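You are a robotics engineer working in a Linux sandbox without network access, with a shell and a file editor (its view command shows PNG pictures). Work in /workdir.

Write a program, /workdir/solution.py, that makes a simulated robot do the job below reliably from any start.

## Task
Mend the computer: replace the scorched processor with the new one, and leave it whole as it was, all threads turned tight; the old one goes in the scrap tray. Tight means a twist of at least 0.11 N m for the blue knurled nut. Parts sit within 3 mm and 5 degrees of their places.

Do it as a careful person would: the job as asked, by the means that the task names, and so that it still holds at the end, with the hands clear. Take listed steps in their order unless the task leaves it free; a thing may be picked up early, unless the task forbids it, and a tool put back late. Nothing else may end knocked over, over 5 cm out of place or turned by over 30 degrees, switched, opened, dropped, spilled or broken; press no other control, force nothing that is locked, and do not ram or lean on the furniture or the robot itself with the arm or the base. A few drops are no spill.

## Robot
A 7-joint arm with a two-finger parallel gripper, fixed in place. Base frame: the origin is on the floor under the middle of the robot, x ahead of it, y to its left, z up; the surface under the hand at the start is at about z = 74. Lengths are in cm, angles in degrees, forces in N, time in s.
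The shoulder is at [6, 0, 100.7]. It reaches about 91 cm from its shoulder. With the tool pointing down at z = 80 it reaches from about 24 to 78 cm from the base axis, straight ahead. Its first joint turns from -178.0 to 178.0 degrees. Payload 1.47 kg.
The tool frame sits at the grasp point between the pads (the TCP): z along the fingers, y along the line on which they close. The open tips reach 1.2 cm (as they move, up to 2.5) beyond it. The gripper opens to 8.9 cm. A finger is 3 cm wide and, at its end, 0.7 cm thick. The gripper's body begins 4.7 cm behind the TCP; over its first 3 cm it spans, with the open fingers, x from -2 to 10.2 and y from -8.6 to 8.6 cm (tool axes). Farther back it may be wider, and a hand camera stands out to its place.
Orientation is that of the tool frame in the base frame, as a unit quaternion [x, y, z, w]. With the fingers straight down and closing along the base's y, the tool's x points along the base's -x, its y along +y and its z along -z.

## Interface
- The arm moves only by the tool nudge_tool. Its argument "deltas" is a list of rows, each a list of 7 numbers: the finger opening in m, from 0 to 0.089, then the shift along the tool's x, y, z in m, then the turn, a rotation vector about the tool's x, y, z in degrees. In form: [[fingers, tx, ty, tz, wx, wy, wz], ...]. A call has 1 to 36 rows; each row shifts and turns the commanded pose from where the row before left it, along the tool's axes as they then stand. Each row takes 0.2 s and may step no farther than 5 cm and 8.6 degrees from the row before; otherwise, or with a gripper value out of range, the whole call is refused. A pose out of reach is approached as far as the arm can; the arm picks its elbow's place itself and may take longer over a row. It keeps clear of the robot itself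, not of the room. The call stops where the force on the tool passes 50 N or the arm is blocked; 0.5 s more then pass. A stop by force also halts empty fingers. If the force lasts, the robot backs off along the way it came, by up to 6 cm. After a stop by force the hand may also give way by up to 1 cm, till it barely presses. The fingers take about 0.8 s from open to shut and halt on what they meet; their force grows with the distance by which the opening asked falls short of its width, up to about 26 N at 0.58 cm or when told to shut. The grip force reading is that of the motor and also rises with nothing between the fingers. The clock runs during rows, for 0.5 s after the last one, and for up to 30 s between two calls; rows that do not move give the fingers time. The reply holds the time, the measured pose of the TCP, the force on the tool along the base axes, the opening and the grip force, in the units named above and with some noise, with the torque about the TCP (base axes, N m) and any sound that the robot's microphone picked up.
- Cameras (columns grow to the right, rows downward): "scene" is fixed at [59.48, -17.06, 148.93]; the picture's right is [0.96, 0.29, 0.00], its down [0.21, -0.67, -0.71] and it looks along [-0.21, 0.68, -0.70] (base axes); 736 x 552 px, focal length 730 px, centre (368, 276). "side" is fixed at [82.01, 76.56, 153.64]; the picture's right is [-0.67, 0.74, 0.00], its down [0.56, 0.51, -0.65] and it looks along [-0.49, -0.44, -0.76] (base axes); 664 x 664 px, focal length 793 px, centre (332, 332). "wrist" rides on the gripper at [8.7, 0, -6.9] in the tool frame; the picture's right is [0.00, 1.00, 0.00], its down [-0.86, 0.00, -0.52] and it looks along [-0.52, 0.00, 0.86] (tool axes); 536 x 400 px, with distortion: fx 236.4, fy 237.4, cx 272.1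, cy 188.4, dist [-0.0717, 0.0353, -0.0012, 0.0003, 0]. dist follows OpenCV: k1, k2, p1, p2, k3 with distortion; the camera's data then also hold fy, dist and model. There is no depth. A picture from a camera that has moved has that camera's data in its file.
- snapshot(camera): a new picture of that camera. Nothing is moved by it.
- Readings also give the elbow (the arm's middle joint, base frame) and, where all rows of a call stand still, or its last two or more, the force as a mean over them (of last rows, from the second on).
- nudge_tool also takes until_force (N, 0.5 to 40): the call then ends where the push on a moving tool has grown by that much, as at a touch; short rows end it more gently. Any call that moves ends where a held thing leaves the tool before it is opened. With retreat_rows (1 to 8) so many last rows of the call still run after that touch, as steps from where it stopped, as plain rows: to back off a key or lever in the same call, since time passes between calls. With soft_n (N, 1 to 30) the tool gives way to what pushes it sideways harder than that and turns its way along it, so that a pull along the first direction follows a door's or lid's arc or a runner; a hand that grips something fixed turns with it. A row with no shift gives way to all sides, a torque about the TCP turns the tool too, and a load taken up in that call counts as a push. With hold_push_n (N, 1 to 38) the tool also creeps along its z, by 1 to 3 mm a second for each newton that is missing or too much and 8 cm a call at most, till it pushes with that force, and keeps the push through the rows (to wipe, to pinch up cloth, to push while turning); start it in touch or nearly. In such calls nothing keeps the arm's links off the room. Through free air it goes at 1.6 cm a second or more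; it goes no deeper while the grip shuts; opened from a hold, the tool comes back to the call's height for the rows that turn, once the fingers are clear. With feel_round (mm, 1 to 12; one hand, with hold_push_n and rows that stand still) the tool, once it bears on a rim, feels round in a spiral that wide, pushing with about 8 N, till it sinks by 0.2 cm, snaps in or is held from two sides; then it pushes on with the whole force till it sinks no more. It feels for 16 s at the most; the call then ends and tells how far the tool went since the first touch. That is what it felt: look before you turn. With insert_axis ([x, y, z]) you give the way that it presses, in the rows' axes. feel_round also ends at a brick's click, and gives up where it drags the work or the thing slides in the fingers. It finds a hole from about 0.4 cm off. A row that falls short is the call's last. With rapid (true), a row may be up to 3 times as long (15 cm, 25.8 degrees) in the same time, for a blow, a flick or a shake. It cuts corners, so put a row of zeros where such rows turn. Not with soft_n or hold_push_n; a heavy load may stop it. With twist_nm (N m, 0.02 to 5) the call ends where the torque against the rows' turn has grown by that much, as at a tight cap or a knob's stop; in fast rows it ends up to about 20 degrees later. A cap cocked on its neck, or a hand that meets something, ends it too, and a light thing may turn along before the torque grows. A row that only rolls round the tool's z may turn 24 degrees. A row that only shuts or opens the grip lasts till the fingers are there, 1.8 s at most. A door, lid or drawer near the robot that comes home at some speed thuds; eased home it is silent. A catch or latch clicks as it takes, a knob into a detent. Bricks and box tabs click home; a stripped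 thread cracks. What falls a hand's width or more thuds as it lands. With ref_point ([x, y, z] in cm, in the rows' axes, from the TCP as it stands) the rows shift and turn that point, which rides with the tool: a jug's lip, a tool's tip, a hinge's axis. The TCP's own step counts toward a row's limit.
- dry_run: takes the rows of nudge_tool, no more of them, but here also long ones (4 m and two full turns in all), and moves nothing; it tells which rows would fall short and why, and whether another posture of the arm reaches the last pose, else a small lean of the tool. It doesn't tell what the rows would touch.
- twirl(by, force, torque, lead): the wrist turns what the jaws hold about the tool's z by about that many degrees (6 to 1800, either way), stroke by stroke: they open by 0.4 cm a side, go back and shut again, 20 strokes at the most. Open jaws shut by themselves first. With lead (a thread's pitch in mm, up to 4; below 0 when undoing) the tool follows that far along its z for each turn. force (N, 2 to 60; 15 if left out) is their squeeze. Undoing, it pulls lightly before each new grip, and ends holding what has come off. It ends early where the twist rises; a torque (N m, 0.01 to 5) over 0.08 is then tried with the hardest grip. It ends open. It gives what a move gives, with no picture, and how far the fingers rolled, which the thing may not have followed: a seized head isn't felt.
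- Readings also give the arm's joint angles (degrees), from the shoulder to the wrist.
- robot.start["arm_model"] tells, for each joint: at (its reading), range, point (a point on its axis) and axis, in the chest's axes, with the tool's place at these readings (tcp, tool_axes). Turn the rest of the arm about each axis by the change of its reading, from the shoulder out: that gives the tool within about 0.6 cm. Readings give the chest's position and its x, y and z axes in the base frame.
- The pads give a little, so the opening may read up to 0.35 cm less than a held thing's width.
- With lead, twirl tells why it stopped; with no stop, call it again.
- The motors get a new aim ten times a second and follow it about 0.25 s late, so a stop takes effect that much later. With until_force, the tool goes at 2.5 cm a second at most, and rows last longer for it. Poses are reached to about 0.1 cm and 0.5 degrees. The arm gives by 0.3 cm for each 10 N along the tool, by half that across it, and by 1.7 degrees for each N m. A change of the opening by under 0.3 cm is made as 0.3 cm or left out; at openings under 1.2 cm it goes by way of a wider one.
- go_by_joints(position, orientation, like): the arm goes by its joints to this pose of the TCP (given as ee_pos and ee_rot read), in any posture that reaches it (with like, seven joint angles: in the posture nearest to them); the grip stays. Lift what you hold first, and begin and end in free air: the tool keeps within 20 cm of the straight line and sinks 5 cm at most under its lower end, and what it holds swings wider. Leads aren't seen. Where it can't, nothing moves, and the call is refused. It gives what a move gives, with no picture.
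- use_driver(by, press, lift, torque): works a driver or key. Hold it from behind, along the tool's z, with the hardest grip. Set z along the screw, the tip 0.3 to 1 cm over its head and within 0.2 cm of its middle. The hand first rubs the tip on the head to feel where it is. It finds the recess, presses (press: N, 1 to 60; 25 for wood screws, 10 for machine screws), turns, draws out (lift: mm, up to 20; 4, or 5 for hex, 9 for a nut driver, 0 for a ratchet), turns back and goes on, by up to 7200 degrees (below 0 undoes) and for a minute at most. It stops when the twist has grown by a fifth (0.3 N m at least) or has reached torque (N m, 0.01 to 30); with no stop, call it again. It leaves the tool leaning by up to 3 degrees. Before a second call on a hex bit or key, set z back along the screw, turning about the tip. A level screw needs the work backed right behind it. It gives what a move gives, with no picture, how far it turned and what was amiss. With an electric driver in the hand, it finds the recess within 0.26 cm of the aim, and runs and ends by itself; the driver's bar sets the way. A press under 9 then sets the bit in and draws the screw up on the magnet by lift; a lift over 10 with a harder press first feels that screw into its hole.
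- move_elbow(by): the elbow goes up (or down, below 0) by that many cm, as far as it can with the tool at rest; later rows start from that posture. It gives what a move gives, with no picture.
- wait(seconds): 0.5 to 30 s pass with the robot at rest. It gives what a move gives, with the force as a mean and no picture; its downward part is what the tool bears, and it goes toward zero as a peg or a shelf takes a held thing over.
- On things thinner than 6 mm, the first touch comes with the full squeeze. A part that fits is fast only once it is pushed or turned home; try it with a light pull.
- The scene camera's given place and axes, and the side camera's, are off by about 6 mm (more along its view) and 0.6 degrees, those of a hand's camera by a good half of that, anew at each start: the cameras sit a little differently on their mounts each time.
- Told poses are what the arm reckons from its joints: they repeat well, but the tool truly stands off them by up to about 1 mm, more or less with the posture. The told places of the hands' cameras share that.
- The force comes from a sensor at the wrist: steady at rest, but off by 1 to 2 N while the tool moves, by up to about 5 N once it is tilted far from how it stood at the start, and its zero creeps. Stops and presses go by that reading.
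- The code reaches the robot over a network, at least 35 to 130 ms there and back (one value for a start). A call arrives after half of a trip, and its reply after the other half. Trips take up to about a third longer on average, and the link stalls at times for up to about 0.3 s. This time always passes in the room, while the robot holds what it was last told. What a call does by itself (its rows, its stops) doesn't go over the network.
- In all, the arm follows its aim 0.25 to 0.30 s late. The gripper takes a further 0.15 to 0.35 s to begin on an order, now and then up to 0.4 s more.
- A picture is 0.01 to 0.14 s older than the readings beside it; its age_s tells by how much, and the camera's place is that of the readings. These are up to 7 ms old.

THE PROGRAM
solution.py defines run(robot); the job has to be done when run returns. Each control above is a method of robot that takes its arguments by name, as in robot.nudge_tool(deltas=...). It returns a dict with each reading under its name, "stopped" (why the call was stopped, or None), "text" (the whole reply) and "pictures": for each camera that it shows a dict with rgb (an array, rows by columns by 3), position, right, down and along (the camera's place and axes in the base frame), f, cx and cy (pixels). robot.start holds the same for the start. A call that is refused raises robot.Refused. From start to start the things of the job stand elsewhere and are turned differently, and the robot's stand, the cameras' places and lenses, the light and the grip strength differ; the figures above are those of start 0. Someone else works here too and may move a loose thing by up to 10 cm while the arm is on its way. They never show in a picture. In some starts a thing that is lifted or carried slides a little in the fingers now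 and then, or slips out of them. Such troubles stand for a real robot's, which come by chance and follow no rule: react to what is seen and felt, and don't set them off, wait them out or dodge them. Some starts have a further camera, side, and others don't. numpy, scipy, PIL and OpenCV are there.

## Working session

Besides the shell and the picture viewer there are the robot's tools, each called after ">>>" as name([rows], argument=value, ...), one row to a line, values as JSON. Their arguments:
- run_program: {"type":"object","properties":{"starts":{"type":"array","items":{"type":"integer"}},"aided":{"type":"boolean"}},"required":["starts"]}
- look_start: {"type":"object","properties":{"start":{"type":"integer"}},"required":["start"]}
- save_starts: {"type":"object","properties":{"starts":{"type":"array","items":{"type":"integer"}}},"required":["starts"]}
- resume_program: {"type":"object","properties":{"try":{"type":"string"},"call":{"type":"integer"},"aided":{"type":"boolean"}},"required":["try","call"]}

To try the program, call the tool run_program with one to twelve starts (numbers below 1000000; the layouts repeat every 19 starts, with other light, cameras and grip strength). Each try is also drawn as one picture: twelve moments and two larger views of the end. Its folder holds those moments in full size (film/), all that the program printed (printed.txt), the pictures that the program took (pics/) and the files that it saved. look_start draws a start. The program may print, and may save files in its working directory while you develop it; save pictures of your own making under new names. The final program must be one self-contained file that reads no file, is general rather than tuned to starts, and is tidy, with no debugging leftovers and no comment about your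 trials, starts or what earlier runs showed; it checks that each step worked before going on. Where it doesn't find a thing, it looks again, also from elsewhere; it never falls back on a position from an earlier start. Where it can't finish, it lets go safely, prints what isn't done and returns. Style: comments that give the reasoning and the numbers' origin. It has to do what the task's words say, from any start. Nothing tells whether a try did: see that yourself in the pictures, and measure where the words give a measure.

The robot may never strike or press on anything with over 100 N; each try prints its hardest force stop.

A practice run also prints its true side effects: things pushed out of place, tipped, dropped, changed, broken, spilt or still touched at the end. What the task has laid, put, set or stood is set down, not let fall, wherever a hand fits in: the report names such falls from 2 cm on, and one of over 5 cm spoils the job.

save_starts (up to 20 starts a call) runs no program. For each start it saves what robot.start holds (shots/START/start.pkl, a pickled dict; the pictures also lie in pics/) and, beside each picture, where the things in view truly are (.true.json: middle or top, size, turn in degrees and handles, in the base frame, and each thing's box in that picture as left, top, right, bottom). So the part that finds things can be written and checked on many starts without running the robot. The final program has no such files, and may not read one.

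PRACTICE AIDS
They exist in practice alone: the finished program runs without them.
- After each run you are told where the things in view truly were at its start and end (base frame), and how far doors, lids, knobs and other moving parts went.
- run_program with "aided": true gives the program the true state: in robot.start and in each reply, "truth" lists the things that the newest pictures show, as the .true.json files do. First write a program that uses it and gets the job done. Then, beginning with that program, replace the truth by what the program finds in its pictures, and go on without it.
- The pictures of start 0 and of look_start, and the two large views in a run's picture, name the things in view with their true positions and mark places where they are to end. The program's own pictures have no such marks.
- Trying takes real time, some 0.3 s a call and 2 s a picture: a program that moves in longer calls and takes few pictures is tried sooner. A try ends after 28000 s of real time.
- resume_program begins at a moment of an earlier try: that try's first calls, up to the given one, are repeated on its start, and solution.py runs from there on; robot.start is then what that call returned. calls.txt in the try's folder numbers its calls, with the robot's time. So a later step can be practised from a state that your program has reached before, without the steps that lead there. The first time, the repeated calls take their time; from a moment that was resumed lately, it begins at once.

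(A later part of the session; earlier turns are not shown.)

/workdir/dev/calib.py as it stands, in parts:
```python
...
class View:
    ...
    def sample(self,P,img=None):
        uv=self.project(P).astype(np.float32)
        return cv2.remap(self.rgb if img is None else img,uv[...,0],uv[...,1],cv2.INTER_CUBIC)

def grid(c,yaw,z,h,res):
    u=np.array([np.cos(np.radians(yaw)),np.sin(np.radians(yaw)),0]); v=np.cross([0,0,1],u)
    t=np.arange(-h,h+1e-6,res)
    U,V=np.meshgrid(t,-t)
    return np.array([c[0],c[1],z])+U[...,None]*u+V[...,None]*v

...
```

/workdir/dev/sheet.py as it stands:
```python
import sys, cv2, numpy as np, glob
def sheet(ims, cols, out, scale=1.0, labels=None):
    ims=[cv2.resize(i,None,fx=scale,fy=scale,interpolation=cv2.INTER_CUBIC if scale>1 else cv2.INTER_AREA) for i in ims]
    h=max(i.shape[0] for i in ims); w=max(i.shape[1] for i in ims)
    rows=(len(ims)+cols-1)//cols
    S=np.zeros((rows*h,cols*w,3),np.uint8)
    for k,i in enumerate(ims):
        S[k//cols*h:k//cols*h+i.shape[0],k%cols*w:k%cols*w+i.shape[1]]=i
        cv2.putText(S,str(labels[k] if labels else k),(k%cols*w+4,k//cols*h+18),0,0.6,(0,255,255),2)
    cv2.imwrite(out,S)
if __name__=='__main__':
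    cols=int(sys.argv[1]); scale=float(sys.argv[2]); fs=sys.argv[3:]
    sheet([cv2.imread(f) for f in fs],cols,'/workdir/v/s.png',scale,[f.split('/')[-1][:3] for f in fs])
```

>>> run_program(starts=[1,2,5,6,7,8,9,10,12,13,16,17], aided=true)

```text
start 1: the program ran to its end; ended at 25 s after 14 calls; force stops 0; side effects: none; picture: runs/008_start1/film.png
truly, at the start (base frame, cm): new processor middle [54.9, 27.0, 76.1], turned -84.0 degrees; finned cooling block middle [47.5, 10.0, 78.7], turned -90.0 degrees; processor fan middle [47.5, 10.0, 81.3], turned -90.0 degrees; blue knurled nut middle [47.5, 14.6, 83.0], turned -90.0 degrees; blue knurled nut middle [47.5, 5.4, 83.0], turned -90.0 degrees; scrap tray top [52.2, -13.4, 74.4], turned -108.0 degrees
truly, at the end (base frame, cm): new processor middle [54.9, 27.0, 76.1], turned -84.0 degrees; finned cooling block middle [47.5, 10.0, 78.7], turned -90.0 degrees; processor fan middle [47.5, 10.0, 81.3], turned -90.0 degrees; blue knurled nut middle [47.5, 14.6, 83.0], turned -90.0 degrees; blue knurled nut middle [47.5, 5.4, 83.0], turned -90.0 degrees; scrap tray top [52.2, -13.4, 74.4], turned -108.0 degrees; processor carrier middle [54.9, 27.0, 74.9], turned -84.0 degrees; open computer case middle [47.5, 10.0, 78.6], turned -90.0 degrees; computer leaflet middle [74.9, 5.4, 87.3], turned -79.0 degrees; scrap tray middle [52.2, -13.4, 75.2], turned -108.0 degrees; rotor stand middle [62.7, 69.0, 75.7], turned -90.0 degrees
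high t 3.0 [47.49, 9.97, 101.02] psi 103.6 [0.1 0.2] F [-0.1, -0.4, -0.1] T [0.05, -0.03, -0.01] w 8.89 0.1 j 34.8 -87.0 
v t 9.3 [47.49, 9.96, 89.02] psi -90.3 [-0.3 -0.2] F [-0.4, -0.3, 0.3] T [0.04, -0.07, 0.01] w 8.89 0.0 j 20.7 104.2 
v t 12.9 [47.46, 9.95, 91.1] psi 0.3 [0.3 0.1] F [0.1, -0.9, -0.3] T [0.13, 0.0, 0.01] w 8.89 0.0 j 22.1 13.8 
v t 16.5 [47.47, 9.98, 88.94] psi 89.8 [-0.1 -0.1] F [-0.3, -0.4, 0.2] T [0.07, -0.05, 0.0] w 8.89 0.0 j 23.7 -75.8 
tray t 19.1 [52.16, -13.46, 91.98] psi 89.8 [-0.1 -0.1] F [0.0, -0.3, 0.1] T [0.05, 0.0, 0.01] w 8.89 0.0 j 14.6 -108.7 
cpu t 22.5 [54.93, 27.06, 92.03] psi 89.8 [-0.1 -0.1] F [0.2, -0.5, -0.3] T [0.07, 0.03, 0.01] w 8.89 0.1 j 39.7 -64.0 
cpu t 24.5 [54.86, 27.02, 82.53] psi 95.9 [-1.2 14.9] F [0.5, 0.4, -0.3] T [-0.05, 0.07, 0.03] w 5.49 0.0 j 29.0 -88.8

start 2: the program ran to its end; ended at 24 s after 14 calls; force stops 0; side effects: none; picture: runs/008_start2/film.png
truly, at the start (base frame, cm): new processor middle [33.1, 49.5, 76.1], turned -19.0 degrees; finned cooling block middle [51.3, 37.1, 78.7], turned -45.0 degrees; processor fan middle [51.3, 37.1, 81.3], turned -45.0 degrees; blue knurled nut middle [48.0, 40.4, 83.0], turned -45.0 degrees; blue knurled nut middle [54.5, 33.9, 83.0], turned -45.0 degrees; scrap tray top [71.2, 26.2, 74.4], turned -23.0 degrees; processor carrier middle [33.1, 49.5, 74.9], turned -19.0 degrees
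truly, at the end (base frame, cm): new processor middle [33.1, 49.5, 76.1], turned -19.0 degrees; finned cooling block middle [51.3, 37.1, 78.7], turned -45.0 degrees; processor fan middle [51.3, 37.1, 81.3], turned -45.0 degrees; blue knurled nut middle [48.0, 40.4, 83.0], turned -45.0 degrees; blue knurled nut middle [54.5, 33.9, 83.0], turned -45.0 degrees; scrap tray top [71.2, 26.2, 74.4], turned -23.0 degrees; processor carrier middle [33.1, 49.5, 74.9], turned -19.0 degrees; open computer case middle [51.3, 37.1, 78.6], turned -45.0 degrees; spacer tube middle [20.1, 80.6, 79.0], turned -45.0 degrees; computer leaflet middle [72.3, 60.3, 87.3], turned -27.0 degrees; bronze bush middle [15.0, 85.7, 76.1], turned -45.0 degrees; magnet rotor middle [24.0, 90.2, 79.6], turned -45.0 degrees; rotor stand middle [20.3, 89.6, 75.7], turned -45.0 degrees
high t 3.2 [51.35, 37.07, 100.92] psi 129.2 [0.  0.1] F [0.2, 0.1, 0.0] T [-0.03, 0.03, 0.0] w 8.88 0.1 j 58.4 -96.0 
v t 8.7 [51.29, 37.01, 89.15] psi -44.9 [ 0.1 -0. ] F [0.1, -0.1, 0.2] T [0.01, 0.02, 0.0] w 8.88 0.0 j 78.8 65.5 
v t 12.1 [51.35, 37.12, 90.99] psi 45.0 [ 0.  -0.1] F [0.1, 0.1, 0.1] T [-0.01, 0.01, 0.0] w 8.88 0.1 j 67.5 -17.1 
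v t 15.6 [51.3, 37.12, 88.9] psi 135.0 [-0.2 -0.2] F [0.1, 0.0, 0.1] T [0.0, 0.02, 0.0] w 8.88 0.2 j 56.4 -102.6 
tray t 17.9 [71.22, 26.18, 91.91] psi 134.8 [0.1 0.2] F [0.1, 0.0, 0.1] T [0.0, 0.01, 0.0] w 8.88 0.0 j 27.0 -117.1 
cpu t 21.3 [33.04, 49.51, 92.11] psi 135.0 [-0.3 -0.1] F [0.1, 0.0, 0.1] T [0.0, 0.01, 0.01] w 8.88 0.0 j 72.9 -77.3 
cpu t 23.6 [33.14, 49.51, 82.53] psi 161.1 [-13.7   4.7] F [0.2, -0.2, 0.1] T [0.03, 0.02, 0.0] w 5.48 0.1 j 61.1 -117.5

start 5: the program ran to its end; ended at 25 s after 14 calls; force stops 0; side effects: none; picture: runs/008_start5/film.png
truly, at the start (base frame, cm): new processor middle [53.8, 16.5, 76.1], turned -81.0 degrees; finned cooling block middle [47.5, 0.0, 78.7], turned -90.0 degrees; processor fan middle [47.5, 0.0, 81.3], turned -90.0 degrees; blue knurled nut middle [47.5, 4.6, 83.0], turned -90.0 degrees; blue knurled nut middle [47.5, -4.6, 83.0], turned -90.0 degrees; scrap tray top [52.1, -22.6, 74.4], turned -97.0 degrees; open computer case middle [47.5, 0.0, 78.6], turned -90.0 degrees; scrap tray middle [52.1, -22.6, 75.2], turned -97.0 degrees; processor carrier middle [53.8, 16.5, 74.9], turned -81.0 degrees
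truly, at the end (base frame, cm): new processor middle [53.8, 16.5, 76.1], turned -81.0 degrees; finned cooling block middle [47.5, 0.0, 78.7], turned -90.0 degrees; processor fan middle [47.5, 0.0, 81.3], turned -90.0 degrees; blue knurled nut middle [47.5, 4.6, 83.0], turned -90.0 degrees; blue knurled nut middle [47.5, -4.6, 83.0], turned -90.0 degrees; scrap tray top [52.1, -22.6, 74.4], turned -97.0 degrees; processor carrier middle [53.8, 16.5, 74.9], turned -81.0 degrees; open computer case middle [47.5, 0.0, 78.6], turned -90.0 degrees; computer leaflet middle [74.7, -2.4, 87.3], turned -93.0 degrees; spacer tube middle [56.2, 52.8, 79.0], turned -90.0 degrees; scrap tray middle [52.1, -22.6, 75.2], turned -97.0 degrees; magnet rotor middle [65.8, 56.8, 79.6], turned -90.0 degrees; bronze bush middle [56.2, 60.0, 76.1], turned -90.0 degrees; rotor stand middle [62.7, 59.0, 75.7], turned -90.0 degrees
high t 3.5 [47.5, 0.0, 100.92] psi 90.0 [ 0.1 -0.2] F [0.4, 0.0, -0.2] T [0.0, 0.06, -0.01] w 8.89 0.0 j 55.0 -77.1 
v t 9.4 [47.47, 0.07, 88.97] psi -90.0 [-0.2  0.3] F [0.0, 0.0, 0.2] T [0.0, 0.0, 0.0] w 8.89 0.1 j 31.5 92.4 
v t 13.0 [47.53, -0.06, 91.04] psi -0.2 [ 0.1 -0.1] F [0.1, -0.2, 0.0] T [0.02, 0.03, -0.02] w 8.89 0.1 j 39.8 5.4 
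v t 16.7 [47.42, 0.0, 89.02] psi 90.2 [0.1 0.1] F [0.1, 0.1, 0.2] T [-0.02, 0.01, 0.0] w 8.89 0.1 j 44.7 -85.6 
tray t 19.1 [52.14, -22.63, 91.99] psi 90.2 [-0.   0.2] F [0.3, -0.1, 0.1] T [0.01, 0.05, -0.02] w 8.89 0.0 j 25.7 -129.4 
cpu t 22.4 [53.97, 16.52, 91.81] psi 89.8 [-0.1 -0.2] F [0.0, -0.2, 0.3] T [0.02, 0.0, -0.01] w 8.89 0.1 j 59.3 -78.3 
cpu t 24.4 [53.76, 16.53, 82.46] psi 98.8 [-2.4 14.6] F [0.4, -0.4, 0.2] T [0.05, 0.05, 0.01] w 5.49 0.0 j 46.8 -111.4

start 6: the program ran to its end; ended at 30 s after 15 calls; force stops 0; side effects: none; picture: runs/008_start6/film.png
truly, at the start (base frame, cm): new processor middle [36.5, 46.6, 76.1], turned -62.0 degrees; finned cooling block middle [44.2, 30.1, 78.7], turned -45.0 degrees; processor fan middle [44.2, 30.1, 81.3], turned -45.0 degrees; blue knurled nut middle [40.9, 33.3, 83.0], turned -45.0 degrees; blue knurled nut middle [47.4, 26.8, 83.0], turned -45.0 degrees; scrap tray top [58.5, 10.7, 74.4], turned -21.0 degrees; scrap tray middle [58.5, 10.7, 75.2], turned -21.0 degrees
truly, at the end (base frame, cm): new processor middle [36.5, 46.6, 76.1], turned -62.0 degrees; finned cooling block middle [44.2, 30.1, 78.7], turned -45.0 degrees; processor fan middle [44.2, 30.1, 81.3], turned -45.0 degrees; blue knurled nut middle [40.9, 33.3, 83.0], turned -45.0 degrees; blue knurled nut middle [47.4, 26.8, 83.0], turned -45.0 degrees; scrap tray top [58.5, 10.7, 74.4], turned -21.0 degrees; processor carrier middle [36.5, 46.6, 74.9], turned -62.0 degrees; open computer case middle [44.2, 30.1, 78.6], turned -45.0 degrees; computer leaflet middle [64.8, 48.7, 87.3], turned -51.0 degrees; scrap tray middle [58.5, 10.7, 75.2], turned -21.0 degrees
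high t 9.4 [44.16, 30.12, 100.93] psi 128.2 [0.1 0.1] F [-0.1, -0.1, -0.1] T [0.01, -0.02, 0.0] w 8.89 0.1 j 13.1 -89.3 
v t 14.8 [44.1, 30.07, 89.02] psi -44.7 [-0.3 -0. ] F [-0.1, 0.3, 0.1] T [-0.04, -0.01, 0.0] w 8.89 0.0 j 20.9 85.4 
v t 18.3 [44.31, 30.14, 91.07] psi 44.6 [ 0.1 -0.3] F [-0.4, 0.0, 0.4] T [-0.01, -0.05, 0.0] w 8.89 0.1 j 15.1 -3.4 
v t 21.7 [44.18, 30.12, 89.05] psi 135.3 [-0.1  0.1] F [-0.2, -0.1, 0.3] T [0.02, -0.03, 0.0] w 8.89 0.0 j 9.0 -93.0 
tray t 24.2 [58.44, 10.62, 91.97] psi 134.8 [-0.1  0.1] F [-0.2, 0.2, 0.2] T [-0.03, -0.02, 0.0] w 8.89 0.1 j -9.8 -118.4 
cpu t 27.4 [36.4, 46.59, 91.89] psi 135.1 [0.  0.1] F [0.1, 0.2, 0.0] T [-0.04, 0.03, 0.0] w 8.89 0.0 j 24.7 -68.0 
cpu t 29.4 [36.54, 46.51, 82.57] psi 118.1 [-6.9 13. ] F [0.4, -0.1, 0.0] T [0.02, 0.06, 0.01] w 5.47 0.1 j 18.2 -63.2

start 7: the program ran to its end; ended at 22 s after 14 calls; force stops 0; side effects: none; picture: runs/008_start7/film.png
truly, at the start (base frame, cm): new processor middle [30.2, 61.8, 76.1], turned -44.0 degrees; finned cooling block middle [33.6, 40.7, 78.7], turned -45.0 degrees; processor fan middle [33.6, 40.7, 81.3], turned -45.0 degrees; blue knurled nut middle [30.3, 43.9, 83.0], turned -45.0 degrees; blue knurled nut middle [36.8, 37.4, 83.0], turned -45.0 degrees; scrap tray top [44.6, 21.4, 74.4], turned -85.0 degrees; open computer case middle [33.6, 40.7, 78.6], turned -45.0 degrees; scrap tray middle [44.6, 21.4, 75.2], turned -85.0 degrees; processor carrier middle [30.2, 61.8, 74.9], turned -44.0 degrees; computer leaflet middle [55.4, 61.3, 87.3], turned -41.0 degrees
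truly, at the end (base frame, cm): new processor middle [30.2, 61.8, 76.1], turned -44.0 degrees; finned cooling block middle [33.6, 40.7, 78.7], turned -45.0 degrees; processor fan middle [33.6, 40.7, 81.3], turned -45.0 degrees; blue knurled nut middle [30.3, 43.9, 83.0], turned -45.0 degrees; blue knurled nut middle [36.8, 37.4, 83.0], turned -45.0 degrees; scrap tray top [44.6, 21.4, 74.4], turned -85.0 degrees; processor carrier middle [30.2, 61.8, 74.9], turned -44.0 degrees; open computer case middle [33.6, 40.7, 78.6], turned -45.0 degrees; computer leaflet middle [55.4, 61.3, 87.3], turned -41.0 degrees; spacer tube middle [2.4, 84.1, 79.0], turned -45.0 degrees; magnet rotor middle [6.4, 93.8, 79.6], turned -45.0 degrees; rotor stand middle [2.7, 93.2, 75.7], turned -45.0 degrees; scrap tray middle [44.6, 21.4, 75.2], turned -85.0 degrees
high t 2.0 [33.57, 40.76, 101.02] psi 146.0 [-0.1 -0.1] F [0.0, 0.0, -0.1] T [-0.01, 0.0, 0.0] w 8.89 0.0 j 51.9 -90.0 
v t 8.0 [33.62, 40.64, 88.97] psi -45.0 [-0.1  0.1] F [0.0, 0.1, 0.0] T [-0.01, -0.01, 0.0] w 8.89 0.0 j 56.2 100.8 
v t 11.5 [33.59, 40.81, 91.01] psi 45.0 [0.1 0. ] F [-0.2, 0.2, 0.1] T [-0.01, -0.04, -0.01] w 8.89 0.1 j 49.0 12.0 
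v t 15.0 [33.59, 40.67, 89.0] psi 134.7 [ 0.2 -0.2] F [0.0, 0.1, -0.2] T [-0.02, 0.01, 0.0] w 8.89 0.1 j 47.3 -77.1 
tray t 17.3 [44.65, 21.37, 91.96] psi 135.0 [-0.1  0. ] F [-0.2, 0.2, 0.1] T [-0.04, -0.02, 0.0] w 8.89 0.1 j 31.7 -106.0 
cpu t 20.6 [30.09, 61.84, 91.89] psi 135.0 [-0.1  0. ] F [0.4, 0.2, -0.2] T [-0.04, 0.05, 0.0] w 8.89 0.0 j 62.4 -62.8 
cpu t 22.3 [30.26, 61.77, 82.53] psi 135.9 [-10.6  10.1] F [0.2, 0.7, -0.5] T [-0.1, 0.03, 0.03] w 5.48 0.0 j 51.9 -73.3

start 8: the program ran to its end; ended at 23 s after 14 calls; force stops 0; side effects: none; picture: runs/008_start8/film.png
truly, at the start (base frame, cm): new processor middle [16.6, 63.5, 76.1], turned -62.0 degrees; finned cooling block middle [30.1, 44.2, 78.7], turned -45.0 degrees; processor fan middle [30.1, 44.2, 81.3], turned -45.0 degrees; blue knurled nut middle [26.8, 47.4, 83.0], turned -45.0 degrees; blue knurled nut middle [33.3, 40.9, 83.0], turned -45.0 degrees; scrap tray top [48.6, 35.2, 74.4], turned -68.0 degrees; open computer case middle [30.1, 44.2, 78.6], turned -45.0 degrees; scrap tray middle [48.6, 35.2, 75.2], turned -68.0 degrees; computer leaflet middle [52.9, 58.9, 87.3], turned -49.0 degrees
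truly, at the end (base frame, cm): new processor middle [16.6, 63.5, 76.1], turned -62.0 degrees; finned cooling block middle [30.1, 44.2, 78.7], turned -45.0 degrees; processor fan middle [30.1, 44.2, 81.3], turned -45.0 degrees; blue knurled nut middle [26.8, 47.4, 83.0], turned -45.0 degrees; blue knurled nut middle [33.3, 40.9, 83.0], turned -45.0 degrees; scrap tray top [48.6, 35.2, 74.4], turned -68.0 degrees; processor carrier middle [16.6, 63.5, 74.9], turned -62.0 degrees; open computer case middle [30.1, 44.2, 78.6], turned -45.0 degrees; spacer tube middle [-1.1, 87.7, 79.0], turned -45.0 degrees; computer leaflet middle [52.9, 58.9, 87.3], turned -49.0 degrees; magnet rotor middle [2.8, 97.3, 79.6], turned -45.0 degrees; bronze bush middle [-6.2, 92.8, 76.1], turned -45.0 degrees; rotor stand middle [-0.9, 96.7, 75.7], turned -45.0 degrees; scrap tray middle [48.6, 35.2, 75.2], turned -68.0 degrees
high t 1.8 [30.09, 44.17, 100.92] psi 151.4 [0. 0.] F [0.2, 0.0, 0.0] T [0.01, 0.03, 0.0] w 8.87 0.0 j 57.0 -89.7 
v t 7.9 [30.1, 44.19, 89.03] psi -45.0 [-0.1 -0.1] F [-0.3, 0.2, 0.0] T [-0.02, -0.04, 0.01] w 8.87 0.1 j 67.7 105.2 
v t 11.4 [30.1, 44.19, 90.89] psi 44.9 [0.1 0. ] F [0.1, 0.2, -0.2] T [-0.04, 0.02, 0.01] w 8.87 0.1 j 59.0 17.0 
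v t 15.0 [30.06, 44.2, 88.94] psi 135.2 [0.2 0.2] F [-0.1, -0.1, -0.1] T [0.01, -0.01, 0.0] w 8.87 0.0 j 50.2 -71.6 
tray t 17.3 [48.66, 35.12, 92.07] psi 134.7 [-0.1 -0.3] F [0.0, -0.1, -0.1] T [0.02, 0.0, -0.01] w 8.87 0.2 j 38.7 -94.9 
cpu t 20.6 [16.47, 63.38, 92.04] psi 135.1 [0.2 0.2] F [0.0, 0.0, -0.1] T [0.0, 0.0, 0.0] w 8.87 0.1 j 72.4 -50.3 
cpu t 22.9 [16.66, 63.5, 82.45] psi 117.9 [-7.1 13.1] F [0.4, 0.1, -0.1] T [-0.01, 0.06, -0.01] w 5.49 0.2 j 67.7 -44.1

start 9: the program ran to its end; ended at 24 s after 14 calls; force stops 0; side effects: none; picture: runs/008_start9/film.png
truly, at the start (base frame, cm): new processor middle [13.3, 62.4, 76.1], turned -51.0 degrees; finned cooling block middle [33.6, 47.7, 78.7], turned -45.0 degrees; processor fan middle [33.6, 47.7, 81.3], turned -45.0 degrees; blue knurled nut middle [30.3, 51.0, 83.0], turned -45.0 degrees; blue knurled nut middle [36.8, 44.5, 83.0], turned -45.0 degrees; scrap tray top [49.7, 32.5, 74.4], turned -32.0 degrees
truly, at the end (base frame, cm): new processor middle [13.3, 62.4, 76.1], turned -51.0 degrees; finned cooling block middle [33.6, 47.7, 78.7], turned -45.0 degrees; processor fan middle [33.6, 47.7, 81.3], turned -45.0 degrees; blue knurled nut middle [30.3, 51.0, 83.0], turned -45.0 degrees; blue knurled nut middle [36.8, 44.5, 83.0], turned -45.0 degrees; scrap tray top [49.7, 32.5, 74.4], turned -32.0 degrees; processor carrier middle [13.3, 62.4, 74.9], turned -51.0 degrees; open computer case middle [33.6, 47.7, 78.6], turned -45.0 degrees; magnet rotor middle [6.4, 100.8, 79.6], turned -45.0 degrees; rotor stand middle [2.7, 100.2, 75.7], turned -45.0 degrees; computer leaflet middle [55.0, 71.2, 87.3], turned -33.0 degrees
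high t 2.9 [33.65, 47.65, 101.01] psi 149.9 [-0.1 -0.2] F [0.0, -0.3, -0.1] T [0.05, 0.0, -0.01] w 8.88 0.0 j 70.7 -92.2 
v t 9.0 [33.63, 47.71, 89.01] psi -44.9 [-0.2  0.2] F [-0.3, -0.2, 0.3] T [0.04, -0.04, -0.01] w 8.88 0.0 j 93.5 92.8 
v t 12.6 [33.61, 47.76, 91.07] psi 45.0 [0.1 0. ] F [-0.3, -0.3, -0.2] T [0.06, -0.04, 0.0] w 8.88 0.1 j 81.3 8.7 
v t 16.2 [33.61, 47.63, 89.03] psi 135.0 [ 0.1 -0. ] F [0.0, -0.2, -0.3] T [0.03, 0.0, -0.01] w 8.88 0.0 j 69.9 -78.0 
tray t 18.5 [49.68, 32.54, 91.96] psi 135.1 [0.  0.1] F [0.0, -0.2, -0.1] T [0.02, 0.02, -0.01] w 8.88 0.1 j 54.7 -103.2 
cpu t 22.1 [13.32, 62.42, 91.98] psi 135.1 [0.  0.1] F [-0.2, -0.2, -0.1] T [0.02, -0.03, -0.01] w 8.88 0.0 j 85.6 -52.9 
cpu t 24.1 [13.32, 62.35, 82.56] psi 128.7 [-9.4 11.2] F [-0.6, -0.2, -0.2] T [0.03, -0.07, -0.03] w 5.48 0.1 j 79.9 -60.4

start 10: the program ran to its end; ended at 24 s after 14 calls; force stops 0; side effects: none; picture: runs/008_start10/film.png
truly, at the start (base frame, cm): new processor middle [40.0, 62.4, 76.1], turned -72.0 degrees; finned cooling block middle [51.3, 44.2, 78.7], turned -45.0 degrees; processor fan middle [51.3, 44.2, 81.3], turned -45.0 degrees; blue knurled nut middle [48.0, 47.4, 83.0], turned -45.0 degrees; blue knurled nut middle [54.5, 40.9, 83.0], turned -45.0 degrees; scrap tray top [60.8, 25.6, 74.4], turned -41.0 degrees; scrap tray middle [60.8, 25.6, 75.2], turned -41.0 degrees
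truly, at the end (base frame, cm): new processor middle [40.0, 62.4, 76.1], turned -72.0 degrees; finned cooling block middle [51.3, 44.2, 78.7], turned -45.0 degrees; processor fan middle [51.3, 44.2, 81.3], turned -45.0 degrees; blue knurled nut middle [48.0, 47.4, 83.0], turned -45.0 degrees; blue knurled nut middle [54.5, 40.9, 83.0], turned -45.0 degrees; scrap tray top [60.8, 25.6, 74.4], turned -41.0 degrees; processor carrier middle [40.0, 62.4, 74.9], turned -72.0 degrees; open computer case middle [51.3, 44.2, 78.6], turned -45.0 degrees; computer leaflet middle [74.6, 60.9, 87.3], turned -34.0 degrees; magnet rotor middle [24.0, 97.3, 79.6], turned -45.0 degrees; bronze bush middle [15.0, 92.8, 76.1], turned -45.0 degrees; rotor stand middle [20.3, 96.7, 75.7], turned -45.0 degrees; scrap tray middle [60.8, 25.6, 75.2], turned -41.0 degrees
high t 2.8 [51.23, 44.23, 100.97] psi 134.4 [0.2 0.1] F [-0.1, 0.1, 0.2] T [-0.01, -0.03, 0.0] w 8.88 0.1 j 63.8 -99.3 
v t 8.6 [51.27, 44.18, 89.0] psi -45.2 [-0.1 -0.1] F [0.2, 0.1, 0.0] T [0.0, 0.02, 0.02] w 8.88 0.1 j 81.0 67.2 
v t 12.1 [51.25, 44.22, 91.05] psi 45.0 [ 0.1 -0.2] F [-0.1, 0.4, 0.2] T [-0.04, -0.01, 0.01] w 8.88 0.2 j 74.7 -17.1 
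v t 15.8 [51.3, 44.2, 89.03] psi 135.0 [-0.   0.3] F [0.2, -0.1, -0.1] T [0.02, 0.02, 0.0] w 8.88 0.0 j 65.1 -101.9 
tray t 18.1 [60.72, 25.58, 91.96] psi 135.1 [-0.  -0.1] F [-0.1, -0.1, 0.0] T [0.02, 0.0, 0.01] w 8.88 0.1 j 50.4 -121.2 
cpu t 21.4 [40.45, 61.61, 92.01] psi 134.9 [0.3 0.1] F [0.2, 0.2, 0.5] T [0.0, 0.02, 0.02] w 8.88 0.0 j 64.4 -77.2 
cpu t 23.7 [39.98, 62.34, 82.5] psi 108.0 [-4.7 14.2] F [-0.5, 0.6, 0.2] T [-0.08, -0.08, 0.01] w 5.49 0.0 j 63.8 -61.7

start 12: the program ran to its end; ended at 24 s after 14 calls; force stops 0; side effects: none; picture: runs/008_start12/film.png
truly, at the start (base frame, cm): new processor middle [20.4, 54.1, 76.1], turned -24.0 degrees; finned cooling block middle [37.1, 37.1, 78.7], turned -45.0 degrees; processor fan middle [37.1, 37.1, 81.3], turned -45.0 degrees; blue knurled nut middle [33.9, 40.4, 83.0], turned -45.0 degrees; blue knurled nut middle [40.4, 33.9, 83.0], turned -45.0 degrees; scrap tray top [56.5, 21.0, 74.4], turned -40.0 degrees; scrap tray middle [56.5, 21.0, 75.2], turned -40.0 degrees
truly, at the end (base frame, cm): new processor middle [20.4, 54.1, 76.1], turned -24.0 degrees; finned cooling block middle [37.1, 37.1, 78.7], turned -45.0 degrees; processor fan middle [37.1, 37.1, 81.3], turned -45.0 degrees; blue knurled nut middle [33.9, 40.4, 83.0], turned -45.0 degrees; blue knurled nut middle [40.4, 33.9, 83.0], turned -45.0 degrees; scrap tray top [56.5, 21.0, 74.4], turned -40.0 degrees; processor carrier middle [20.4, 54.1, 74.9], turned -24.0 degrees; open computer case middle [37.1, 37.1, 78.6], turned -45.0 degrees; spacer tube middle [5.9, 80.6, 79.0], turned -45.0 degrees; bronze bush middle [0.8, 85.7, 76.1], turned -45.0 degrees; magnet rotor middle [9.9, 90.2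, 79.6], turned -45.0 degrees; rotor stand middle [6.2, 89.6, 75.7], turned -45.0 degrees; computer leaflet middle [62.2, 54.7, 87.3], turned -60.0 degrees
high t 2.8 [37.09, 37.09, 101.04] psi 140.0 [0.2 0.2] F [-0.2, -0.1, 0.1] T [0.02, -0.03, 0.0] w 8.89 0.1 j 90.6 -90.8 
v t 8.7 [37.06, 37.1, 89.0] psi -45.0 [-0.4 -0.2] F [-0.1, 0.0, 0.0] T [0.0, -0.03, 0.01] w 8.89 0.1 j 101.0 85.1 
v t 12.2 [37.11, 37.07, 91.06] psi 44.9 [0.4 0. ] F [-0.1, 0.1, 0.0] T [-0.02, -0.02, 0.0] w 8.89 0.0 j 91.0 0.5 
v t 15.6 [37.04, 37.05, 88.99] psi 135.2 [0.  0.1] F [-0.1, 0.1, 0.1] T [-0.01, -0.01, 0.0] w 8.89 0.1 j 82.7 -89.9 
tray t 18.1 [56.56, 20.96, 91.96] psi 135.1 [-0.1  0.1] F [0.1, 0.1, 0.1] T [-0.02, 0.01, 0.0] w 8.89 0.1 j 58.8 -123.8 
cpu t 21.7 [20.48, 54.2, 91.87] psi 134.8 [ 0.  -0.3] F [0.0, -0.1, 0.2] T [0.01, 0.0, 0.0] w 8.89 0.1 j 96.5 -66.5 
cpu t 24.0 [20.36, 54.21, 82.51] psi 155.8 [-13.8   6.1] F [-0.1, 0.3, 0.3] T [-0.06, -0.02, 0.0] w 5.5 0.1 j 84.1 -105.3

start 13: the program ran to its end; ended at 23 s after 14 calls; force stops 0; side effects: none; picture: runs/008_start13/film.png
truly, at the start (base frame, cm): new processor middle [28.2, 62.9, 76.1], turned -58.0 degrees; finned cooling block middle [44.2, 44.2, 78.7], turned -45.0 degrees; processor fan middle [44.2, 44.2, 81.3], turned -45.0 degrees; blue knurled nut middle [40.9, 47.4, 83.0], turned -45.0 degrees; blue knurled nut middle [47.4, 40.9, 83.0], turned -45.0 degrees; scrap tray top [69.2, 36.0, 74.4], turned -38.0 degrees
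truly, at the end (base frame, cm): new processor middle [28.2, 62.9, 76.1], turned -58.0 degrees; finned cooling block middle [44.2, 44.2, 78.7], turned -45.0 degrees; processor fan middle [44.2, 44.2, 81.3], turned -45.0 degrees; blue knurled nut middle [40.9, 47.4, 83.0], turned -45.0 degrees; blue knurled nut middle [47.4, 40.9, 83.0], turned -45.0 degrees; scrap tray top [69.2, 36.0, 74.4], turned -38.0 degrees; processor carrier middle [28.2, 62.9, 74.9], turned -58.0 degrees; computer leaflet middle [53.7, 68.1, 87.3], turned -44.0 degrees; open computer case middle [44.2, 44.2, 78.6], turned -45.0 degrees; spacer tube middle [13.0, 87.7, 79.0], turned -45.0 degrees; magnet rotor middle [17.0, 97.3, 79.6], turned -45.0 degrees; rotor stand middle [13.3, 96.7, 75.7], turned -45.0 degrees
high t 3.0 [44.17, 44.22, 100.98] psi 139.1 [-0.1  0.1] F [-0.2, 0.0, 0.0] T [0.0, -0.02, 0.0] w 8.87 0.1 j 65.2 -95.0 
v t 8.8 [44.22, 44.19, 89.02] psi -44.8 [-0.  -0.4] F [-0.2, -0.1, 0.2] T [0.01, -0.02, 0.0] w 8.87 0.2 j 86.5 76.8 
v t 12.2 [44.2, 44.19, 91.03] psi 45.0 [0.3 0.2] F [-0.1, 0.0, 0.0] T [0.0, -0.02, -0.01] w 8.87 0.2 j 75.9 -6.5 
v t 15.6 [44.18, 44.18, 89.01] psi 134.7 [-0.2 -0.3] F [-0.2, 0.1, 0.1] T [-0.02, -0.02, -0.01] w 8.87 0.1 j 62.6 -91.0 
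tray t 17.8 [66.19, 36.92, 91.55] psi 135.1 [0.  0.1] F [0.0, 0.2, -0.3] T [-0.03, -0.01, 0.0] w 8.87 0.0 j 34.1 -106.1 
cpu t 21.4 [28.17, 62.97, 92.2] psi 135.1 [-0.1  0. ] F [-0.1, 0.1, 0.0] T [-0.02, -0.02, -0.01] w 8.87 0.0 j 72.7 -65.8 
cpu t 23.2 [28.24, 62.93, 82.51] psi 122.1 [-7.7 12.8] F [-0.2, 0.5, 0.1] T [-0.08, -0.04, -0.02] w 5.47 0.0 j 67.7 -65.7

start 16: the program ran to its end; ended at 27 s after 14 calls; force stops 0; side effects: none; picture: runs/008_start16/film.png
truly, at the start (base frame, cm): new processor middle [44.3, 14.0, 76.1], turned -91.0 degrees; finned cooling block middle [47.5, -5.0, 78.7], turned -90.0 degrees; processor fan middle [47.5, -5.0, 81.3], turned -90.0 degrees; blue knurled nut middle [47.5, -0.4, 83.0], turned -90.0 degrees; blue knurled nut middle [47.5, -9.6, 83.0], turned -90.0 degrees; scrap tray top [52.2, -23.7, 74.4], turned -85.0 degrees; open computer case middle [47.5, -5.0, 78.6], turned -90.0 degrees; computer leaflet middle [76.7, -7.9, 87.3], turned -100.0 degrees; scrap tray middle [52.2, -23.7, 75.2], turned -85.0 degrees; processor carrier middle [44.3, 14.0, 74.9], turned -91.0 degrees
truly, at the end (base frame, cm): new processor middle [44.3, 14.0, 76.1], turned -91.0 degrees; finned cooling block middle [47.5, -5.0, 78.7], turned -90.0 degrees; processor fan middle [47.5, -5.0, 81.3], turned -90.0 degrees; blue knurled nut middle [47.5, -0.4, 83.0], turned -90.0 degrees; blue knurled nut middle [47.5, -9.6, 83.0], turned -90.0 degrees; scrap tray top [52.2, -23.7, 74.4], turned -85.0 degrees; processor carrier middle [44.3, 14.0, 74.9], turned -91.0 degrees; open computer case middle [47.5, -5.0, 78.6], turned -90.0 degrees; spacer tube middle [56.2, 47.8, 79.0], turned -90.0 degrees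; computer leaflet middle [76.7, -7.9, 87.3], turned -100.0 degrees; scrap tray middle [52.2, -23.7, 75.2], turned -85.0 degrees; bronze bush middle [56.2, 55.0, 76.1], turned -90.0 degrees; rotor stand middle [62.7, 54.0, 75.7], turned -90.0 degrees
high t 7.6 [47.51, -5.03, 100.92] psi 82.9 [0.2 0.2] F [0.1, 0.7, -0.3] T [-0.1, 0.02, -0.01] w 8.88 0.2 j -54.5 -99.8 
v t 13.0 [47.53, -5.07, 89.0] psi -89.8 [-0.1 -0.4] F [0.0, 0.0, -0.1] T [0.0, 0.01, 0.0] w 8.88 0.0 j -93.0 55.7 
v t 16.4 [47.47, -4.96, 91.1] psi -0.1 [-0.5  0.3] F [-0.8, 0.5, -0.5] T [-0.06, -0.12, -0.01] w 8.88 0.1 j -75.9 -19.7 
v t 19.9 [47.5, -4.95, 89.0] psi 90.0 [ 0.2 -0.2] F [-0.4, -0.1, -0.3] T [0.02, -0.06, 0.0] w 8.88 0.0 j -61.8 -102.3 
tray t 21.9 [52.16, -23.76, 91.91] psi 90.1 [0.2 0.1] F [-0.4, 0.0, -0.1] T [0.0, -0.06, 0.0] w 8.88 0.0 j -69.2 -107.8 
cpu t 24.9 [44.35, 14.12, 92.08] psi 90.1 [-0.1  0.2] F [0.1, 0.1, 0.0] T [-0.01, 0.0, 0.0] w 8.88 0.0 j -49.9 -88.4 
cpu t 26.6 [44.3, 13.92, 82.55] psi 88.8 [ 0.2 14.9] F [0.0, 0.2, 0.1] T [-0.02, 0.01, 0.0] w 5.48 0.0 j -53.1 -93.7

start 17: the program ran to its end; ended at 24 s after 14 calls; force stops 0; side effects: none; picture: runs/008_start17/film.png
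truly, at the start (base frame, cm): new processor middle [25.2, 67.4, 76.1], turned -36.0 degrees; finned cooling block middle [40.7, 47.7, 78.7], turned -45.0 degrees; processor fan middle [40.7, 47.7, 81.3], turned -45.0 degrees; blue knurled nut middle [37.4, 51.0, 83.0], turned -45.0 degrees; blue knurled nut middle [43.9, 44.5, 83.0], turned -45.0 degrees; scrap tray top [55.3, 30.0, 74.4], turned -83.0 degrees; scrap tray middle [55.3, 30.0, 75.2], turned -83.0 degrees
truly, at the end (base frame, cm): new processor middle [25.2, 67.4, 76.1], turned -36.0 degrees; finned cooling block middle [40.7, 47.7, 78.7], turned -45.0 degrees; processor fan middle [40.7, 47.7, 81.3], turned -45.0 degrees; blue knurled nut middle [37.4, 51.0, 83.0], turned -45.0 degrees; blue knurled nut middle [43.9, 44.5, 83.0], turned -45.0 degrees; scrap tray top [55.3, 30.0, 74.4], turned -83.0 degrees; processor carrier middle [25.2, 67.4, 74.9], turned -36.0 degrees; open computer case middle [40.7, 47.7, 78.6], turned -45.0 degrees; spacer tube middle [9.5, 91.2, 79.0], turned -45.0 degrees; magnet rotor middle [13.4, 100.8, 79.6], turned -45.0 degrees; bronze bush middle [4.4, 96.3, 76.1], turned -45.0 degrees; rotor stand middle [9.7, 100.2, 75.7], turned -45.0 degrees; computer leaflet middle [67.0, 68.0, 87.3], turned -52.0 degrees
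high t 3.0 [40.68, 47.72, 100.89] psi 144.0 [-0.2 -0.2] F [0.2, 0.0, 0.0] T [-0.01, 0.03, 0.0] w 8.89 0.1 j 76.2 -97.7 
v t 8.8 [40.71, 47.71, 89.0] psi -44.9 [0.2 0.2] F [0.0, 0.0, -0.1] T [0.0, 0.01, 0.01] w 8.89 0.0 j 98.0 76.1 
v t 12.3 [40.71, 47.72, 90.98] psi 45.2 [-0.   0.1] F [0.1, 0.1, -0.2] T [-0.03, 0.0, -0.01] w 8.89 0.0 j 87.7 -6.0 
v t 15.8 [40.68, 47.72, 89.05] psi 135.0 [ 0.2 -0.2] F [0.1, 0.1, -0.1] T [-0.01, 0.01, 0.01] w 8.89 0.1 j 75.6 -90.1 
tray t 18.0 [55.28, 29.98, 91.92] psi 135.1 [-0.3  0.1] F [0.0, 0.1, -0.2] T [-0.01, 0.0, 0.01] w 8.89 0.1 j 59.3 -114.4 
cpu t 21.7 [25.32, 67.44, 91.87] psi 135.0 [0.1 0.1] F [0.0, 0.0, -0.2] T [0.0, 0.0, -0.01] w 8.89 0.1 j 80.3 -65.6 
cpu t 23.5 [25.26, 67.45, 82.54] psi 143.5 [-12.1   8.5] F [-0.1, 0.3, -0.3] T [-0.03, -0.01, 0.02] w 5.47 0.1 j 77.4 -86.4
```

```bash
cd /workdir; ls runs; for r in runs/*_start{6,10,13,16}; do echo $r; cut -c1-200 $r/printed.txt | sed 's/F \[.* w / /'; done
```

```text
002_start0
003_start0
004_start0
005_start0
006_start0
007_start0
008_start1
008_start10
008_start12
008_start13
008_start16
008_start17
008_start2
008_start5
008_start6
008_start7
008_start8
008_start9
runs/008_start6
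high t 9.4 [44.16, 30.12, 100.93] psi 128.2 [0.1 0.1]  8.89 0.1 j 13.1 -89.3 
v t 14.8 [44.1, 30.07, 89.02] psi -44.7 [-0.3 -0. ]  8.89 0.0 j 20.9 85.4 
v t 18.3 [44.31, 30.14, 91.07] psi 44.6 [ 0.1 -0.3]  8.89 0.1 j 15.1 -3.4 
v t 21.7 [44.18, 30.12, 89.05] psi 135.3 [-0.1  0.1]  8.89 0.0 j 9.0 -93.0 
tray t 24.2 [58.44, 10.62, 91.97] psi 134.8 [-0.1  0.1]  8.89 0.1 j -9.8 -118.4 
cpu t 27.4 [36.4, 46.59, 91.89] psi 135.1 [0.  0.1]  8.89 0.0 j 24.7 -68.0 
cpu t 29.4 [36.54, 46.51, 82.57] psi 118.1 [-6.9 13. ]  5.47 0.1 j 18.2 -63.2 
runs/008_start10
high t 2.8 [51.23, 44.23, 100.97] psi 134.4 [0.2 0.1]  8.88 0.1 j 63.8 -99.3 
v t 8.6 [51.27, 44.18, 89.0] psi -45.2 [-0.1 -0.1]  8.88 0.1 j 81.0 67.2 
v t 12.1 [51.25, 44.22, 91.05] psi 45.0 [ 0.1 -0.2]  8.88 0.2 j 74.7 -17.1 
v t 15.8 [51.3, 44.2, 89.03] psi 135.0 [-0.   0.3]  8.88 0.0 j 65.1 -101.9 
tray t 18.1 [60.72, 25.58, 91.96] psi 135.1 [-0.  -0.1]  8.88 0.1 j 50.4 -121.2 
cpu t 21.4 [40.45, 61.61, 92.01] psi 134.9 [0.3 0.1]  8.88 0.0 j 64.4 -77.2 
cpu t 23.7 [39.98, 62.34, 82.5] psi 108.0 [-4.7 14.2]  5.49 0.0 j 63.8 -61.7 
runs/008_start13
high t 3.0 [44.17, 44.22, 100.98] psi 139.1 [-0.1  0.1]  8.87 0.1 j 65.2 -95.0 
v t 8.8 [44.22, 44.19, 89.02] psi -44.8 [-0.  -0.4]  8.87 0.2 j 86.5 76.8 
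v t 12.2 [44.2, 44.19, 91.03] psi 45.0 [0.3 0.2]  8.87 0.2 j 75.9 -6.5 
v t 15.6 [44.18, 44.18, 89.01] psi 134.7 [-0.2 -0.3]  8.87 0.1 j 62.6 -91.0 
tray t 17.8 [66.19, 36.92, 91.55] psi 135.1 [0.  0.1]  8.87 0.0 j 34.1 -106.1 
cpu t 21.4 [28.17, 62.97, 92.2] psi 135.1 [-0.1  0. ]  8.87 0.0 j 72.7 -65.8 
cpu t 23.2 [28.24, 62.93, 82.51] psi 122.1 [-7.7 12.8]  5.47 0.0 j 67.7 -65.7 
runs/008_start16
high t 7.6 [47.51, -5.03, 100.92] psi 82.9 [0.2 0.2]  8.88 0.2 j -54.5 -99.8 
v t 13.0 [47.53, -5.07, 89.0] psi -89.8 [-0.1 -0.4]  8.88 0.0 j -93.0 55.7 
v t 16.4 [47.47, -4.96, 91.1] psi -0.1 [-0.5  0.3]  8.88 0.1 j -75.9 -19.7 
v t 19.9 [47.5, -4.95, 89.0] psi 90.0 [ 0.2 -0.2]  8.88 0.0 j -61.8 -102.3 
tray t 21.9 [52.16, -23.76, 91.91] psi 90.1 [0.2 0.1]  8.88 0.0 j -69.2 -107.8 
cpu t 24.9 [44.35, 14.12, 92.08] psi 90.1 [-0.1  0.2]  8.88 0.0 j -49.9 -88.4 
cpu t 26.6 [44.3, 13.92, 82.55] psi 88.8 [ 0.2 14.9]  5.48 0.0 j -53.1 -93.7 
```

```bash
cd /workdir/dev; cat > multi.py <<'EOF'
import sys,pickle,glob
from sheet import sheet
pat,tags,cols,sc=sys.argv[1],sys.argv[2].split(','),int(sys.argv[3]),float(sys.argv[4]); crop=eval(sys.argv[5]) if len(sys.argv)>5 else (0,0,9999,9999)
ims=[];lab=[]
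for d in sorted(glob.glob(f'/workdir/runs/{pat}')):
    for s in pickle.load(open(d+'/shots.pkl','rb')):
        if s['tag'] in tags: ims.append(s['pic']['rgb'][crop[1]:crop[3],crop[0]:crop[2],::-1].copy()); lab.append(d.split('start')[-1]+' '+s['tag'])
sheet(ims,cols,'/workdir/v/s.png',sc,lab)
EOF
python3 multi.py "008*" "c0,c2,cpu low" 9 1.1 "(180,60,370,300)"
```

```text
(no output)
```

View /workdir/v/s.png

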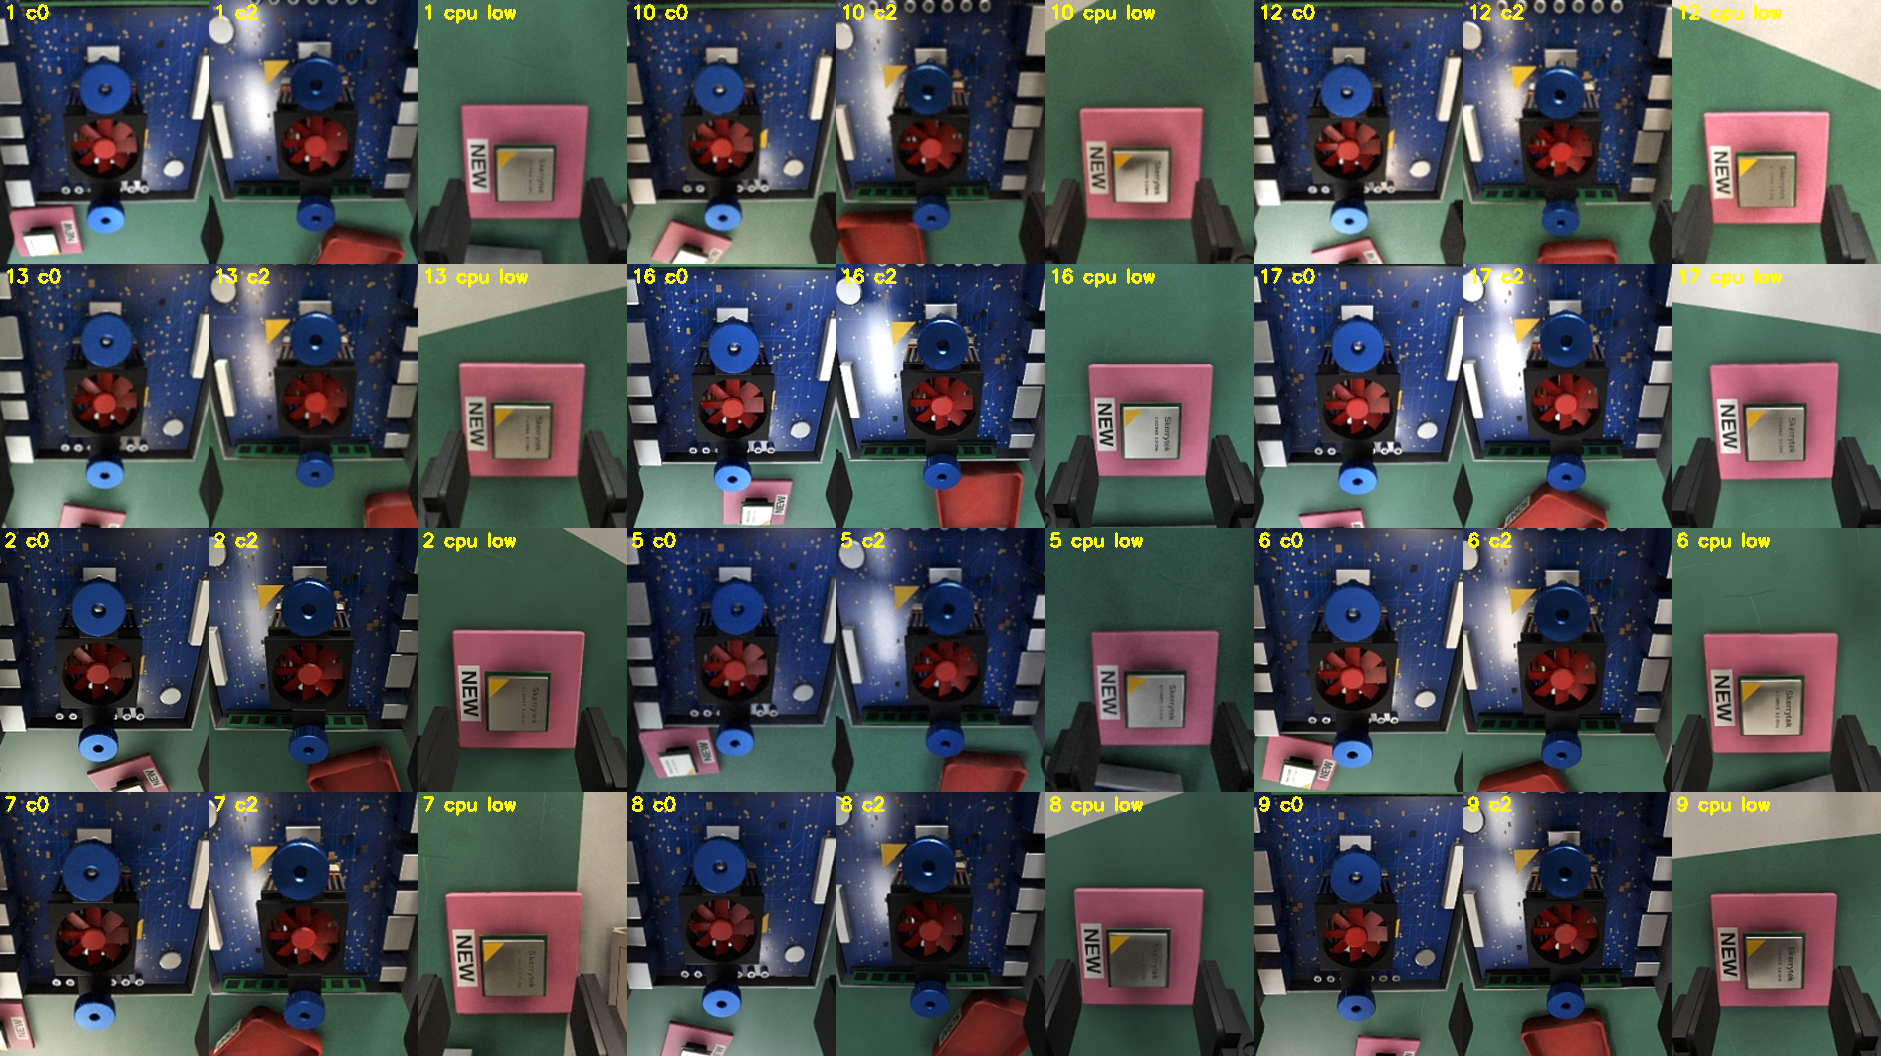

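```bash
cd /workdir/dev; cat > t3.py <<'EOF'
from calib import *
from sheet import sheet
fix=pickle.load(open('fix0.pkl','rb'))
S=pickle.load(open('/workdir/runs/006_start0/shots.pkl','rb'))
ims=[]
res=0.0135
def add(i,c,z,g=0.6):
    im=View(S[i]['pic'],fix).sample(grid(c,-45,z,6.5,res))[...,::-1].copy()
    im=(255*(im/255)**g).astype(np.uint8)
    for k in np.arange(-6,6.1,0.5):
        for l in np.arange(-3,3.1,0.5): cv2.circle(im,(int(round((k+6.5)/res)),int(round((l+6.5)/res))),2 if k%1==0 and l%1==0 else 1,(0,255,0) if k%1==0 and l%1==0 else (255,255,0),-1)
    ims.append(im[int(3.2/res):int(9.8/res)])
add(8,(40.72,40.6),82.2,0.5); add(9,(40.72,40.6),82.2,0.5)
add(18,(40.72,40.6),80.4); add(19,(40.72,40.6),80.4)
add(18,(40.72,40.6),77.7); add(19,(40.72,40.6),77.7)
sheet(ims,2,'/workdir/v/s.png')
EOF
python3 t3.py
```

```text
(no output)
```

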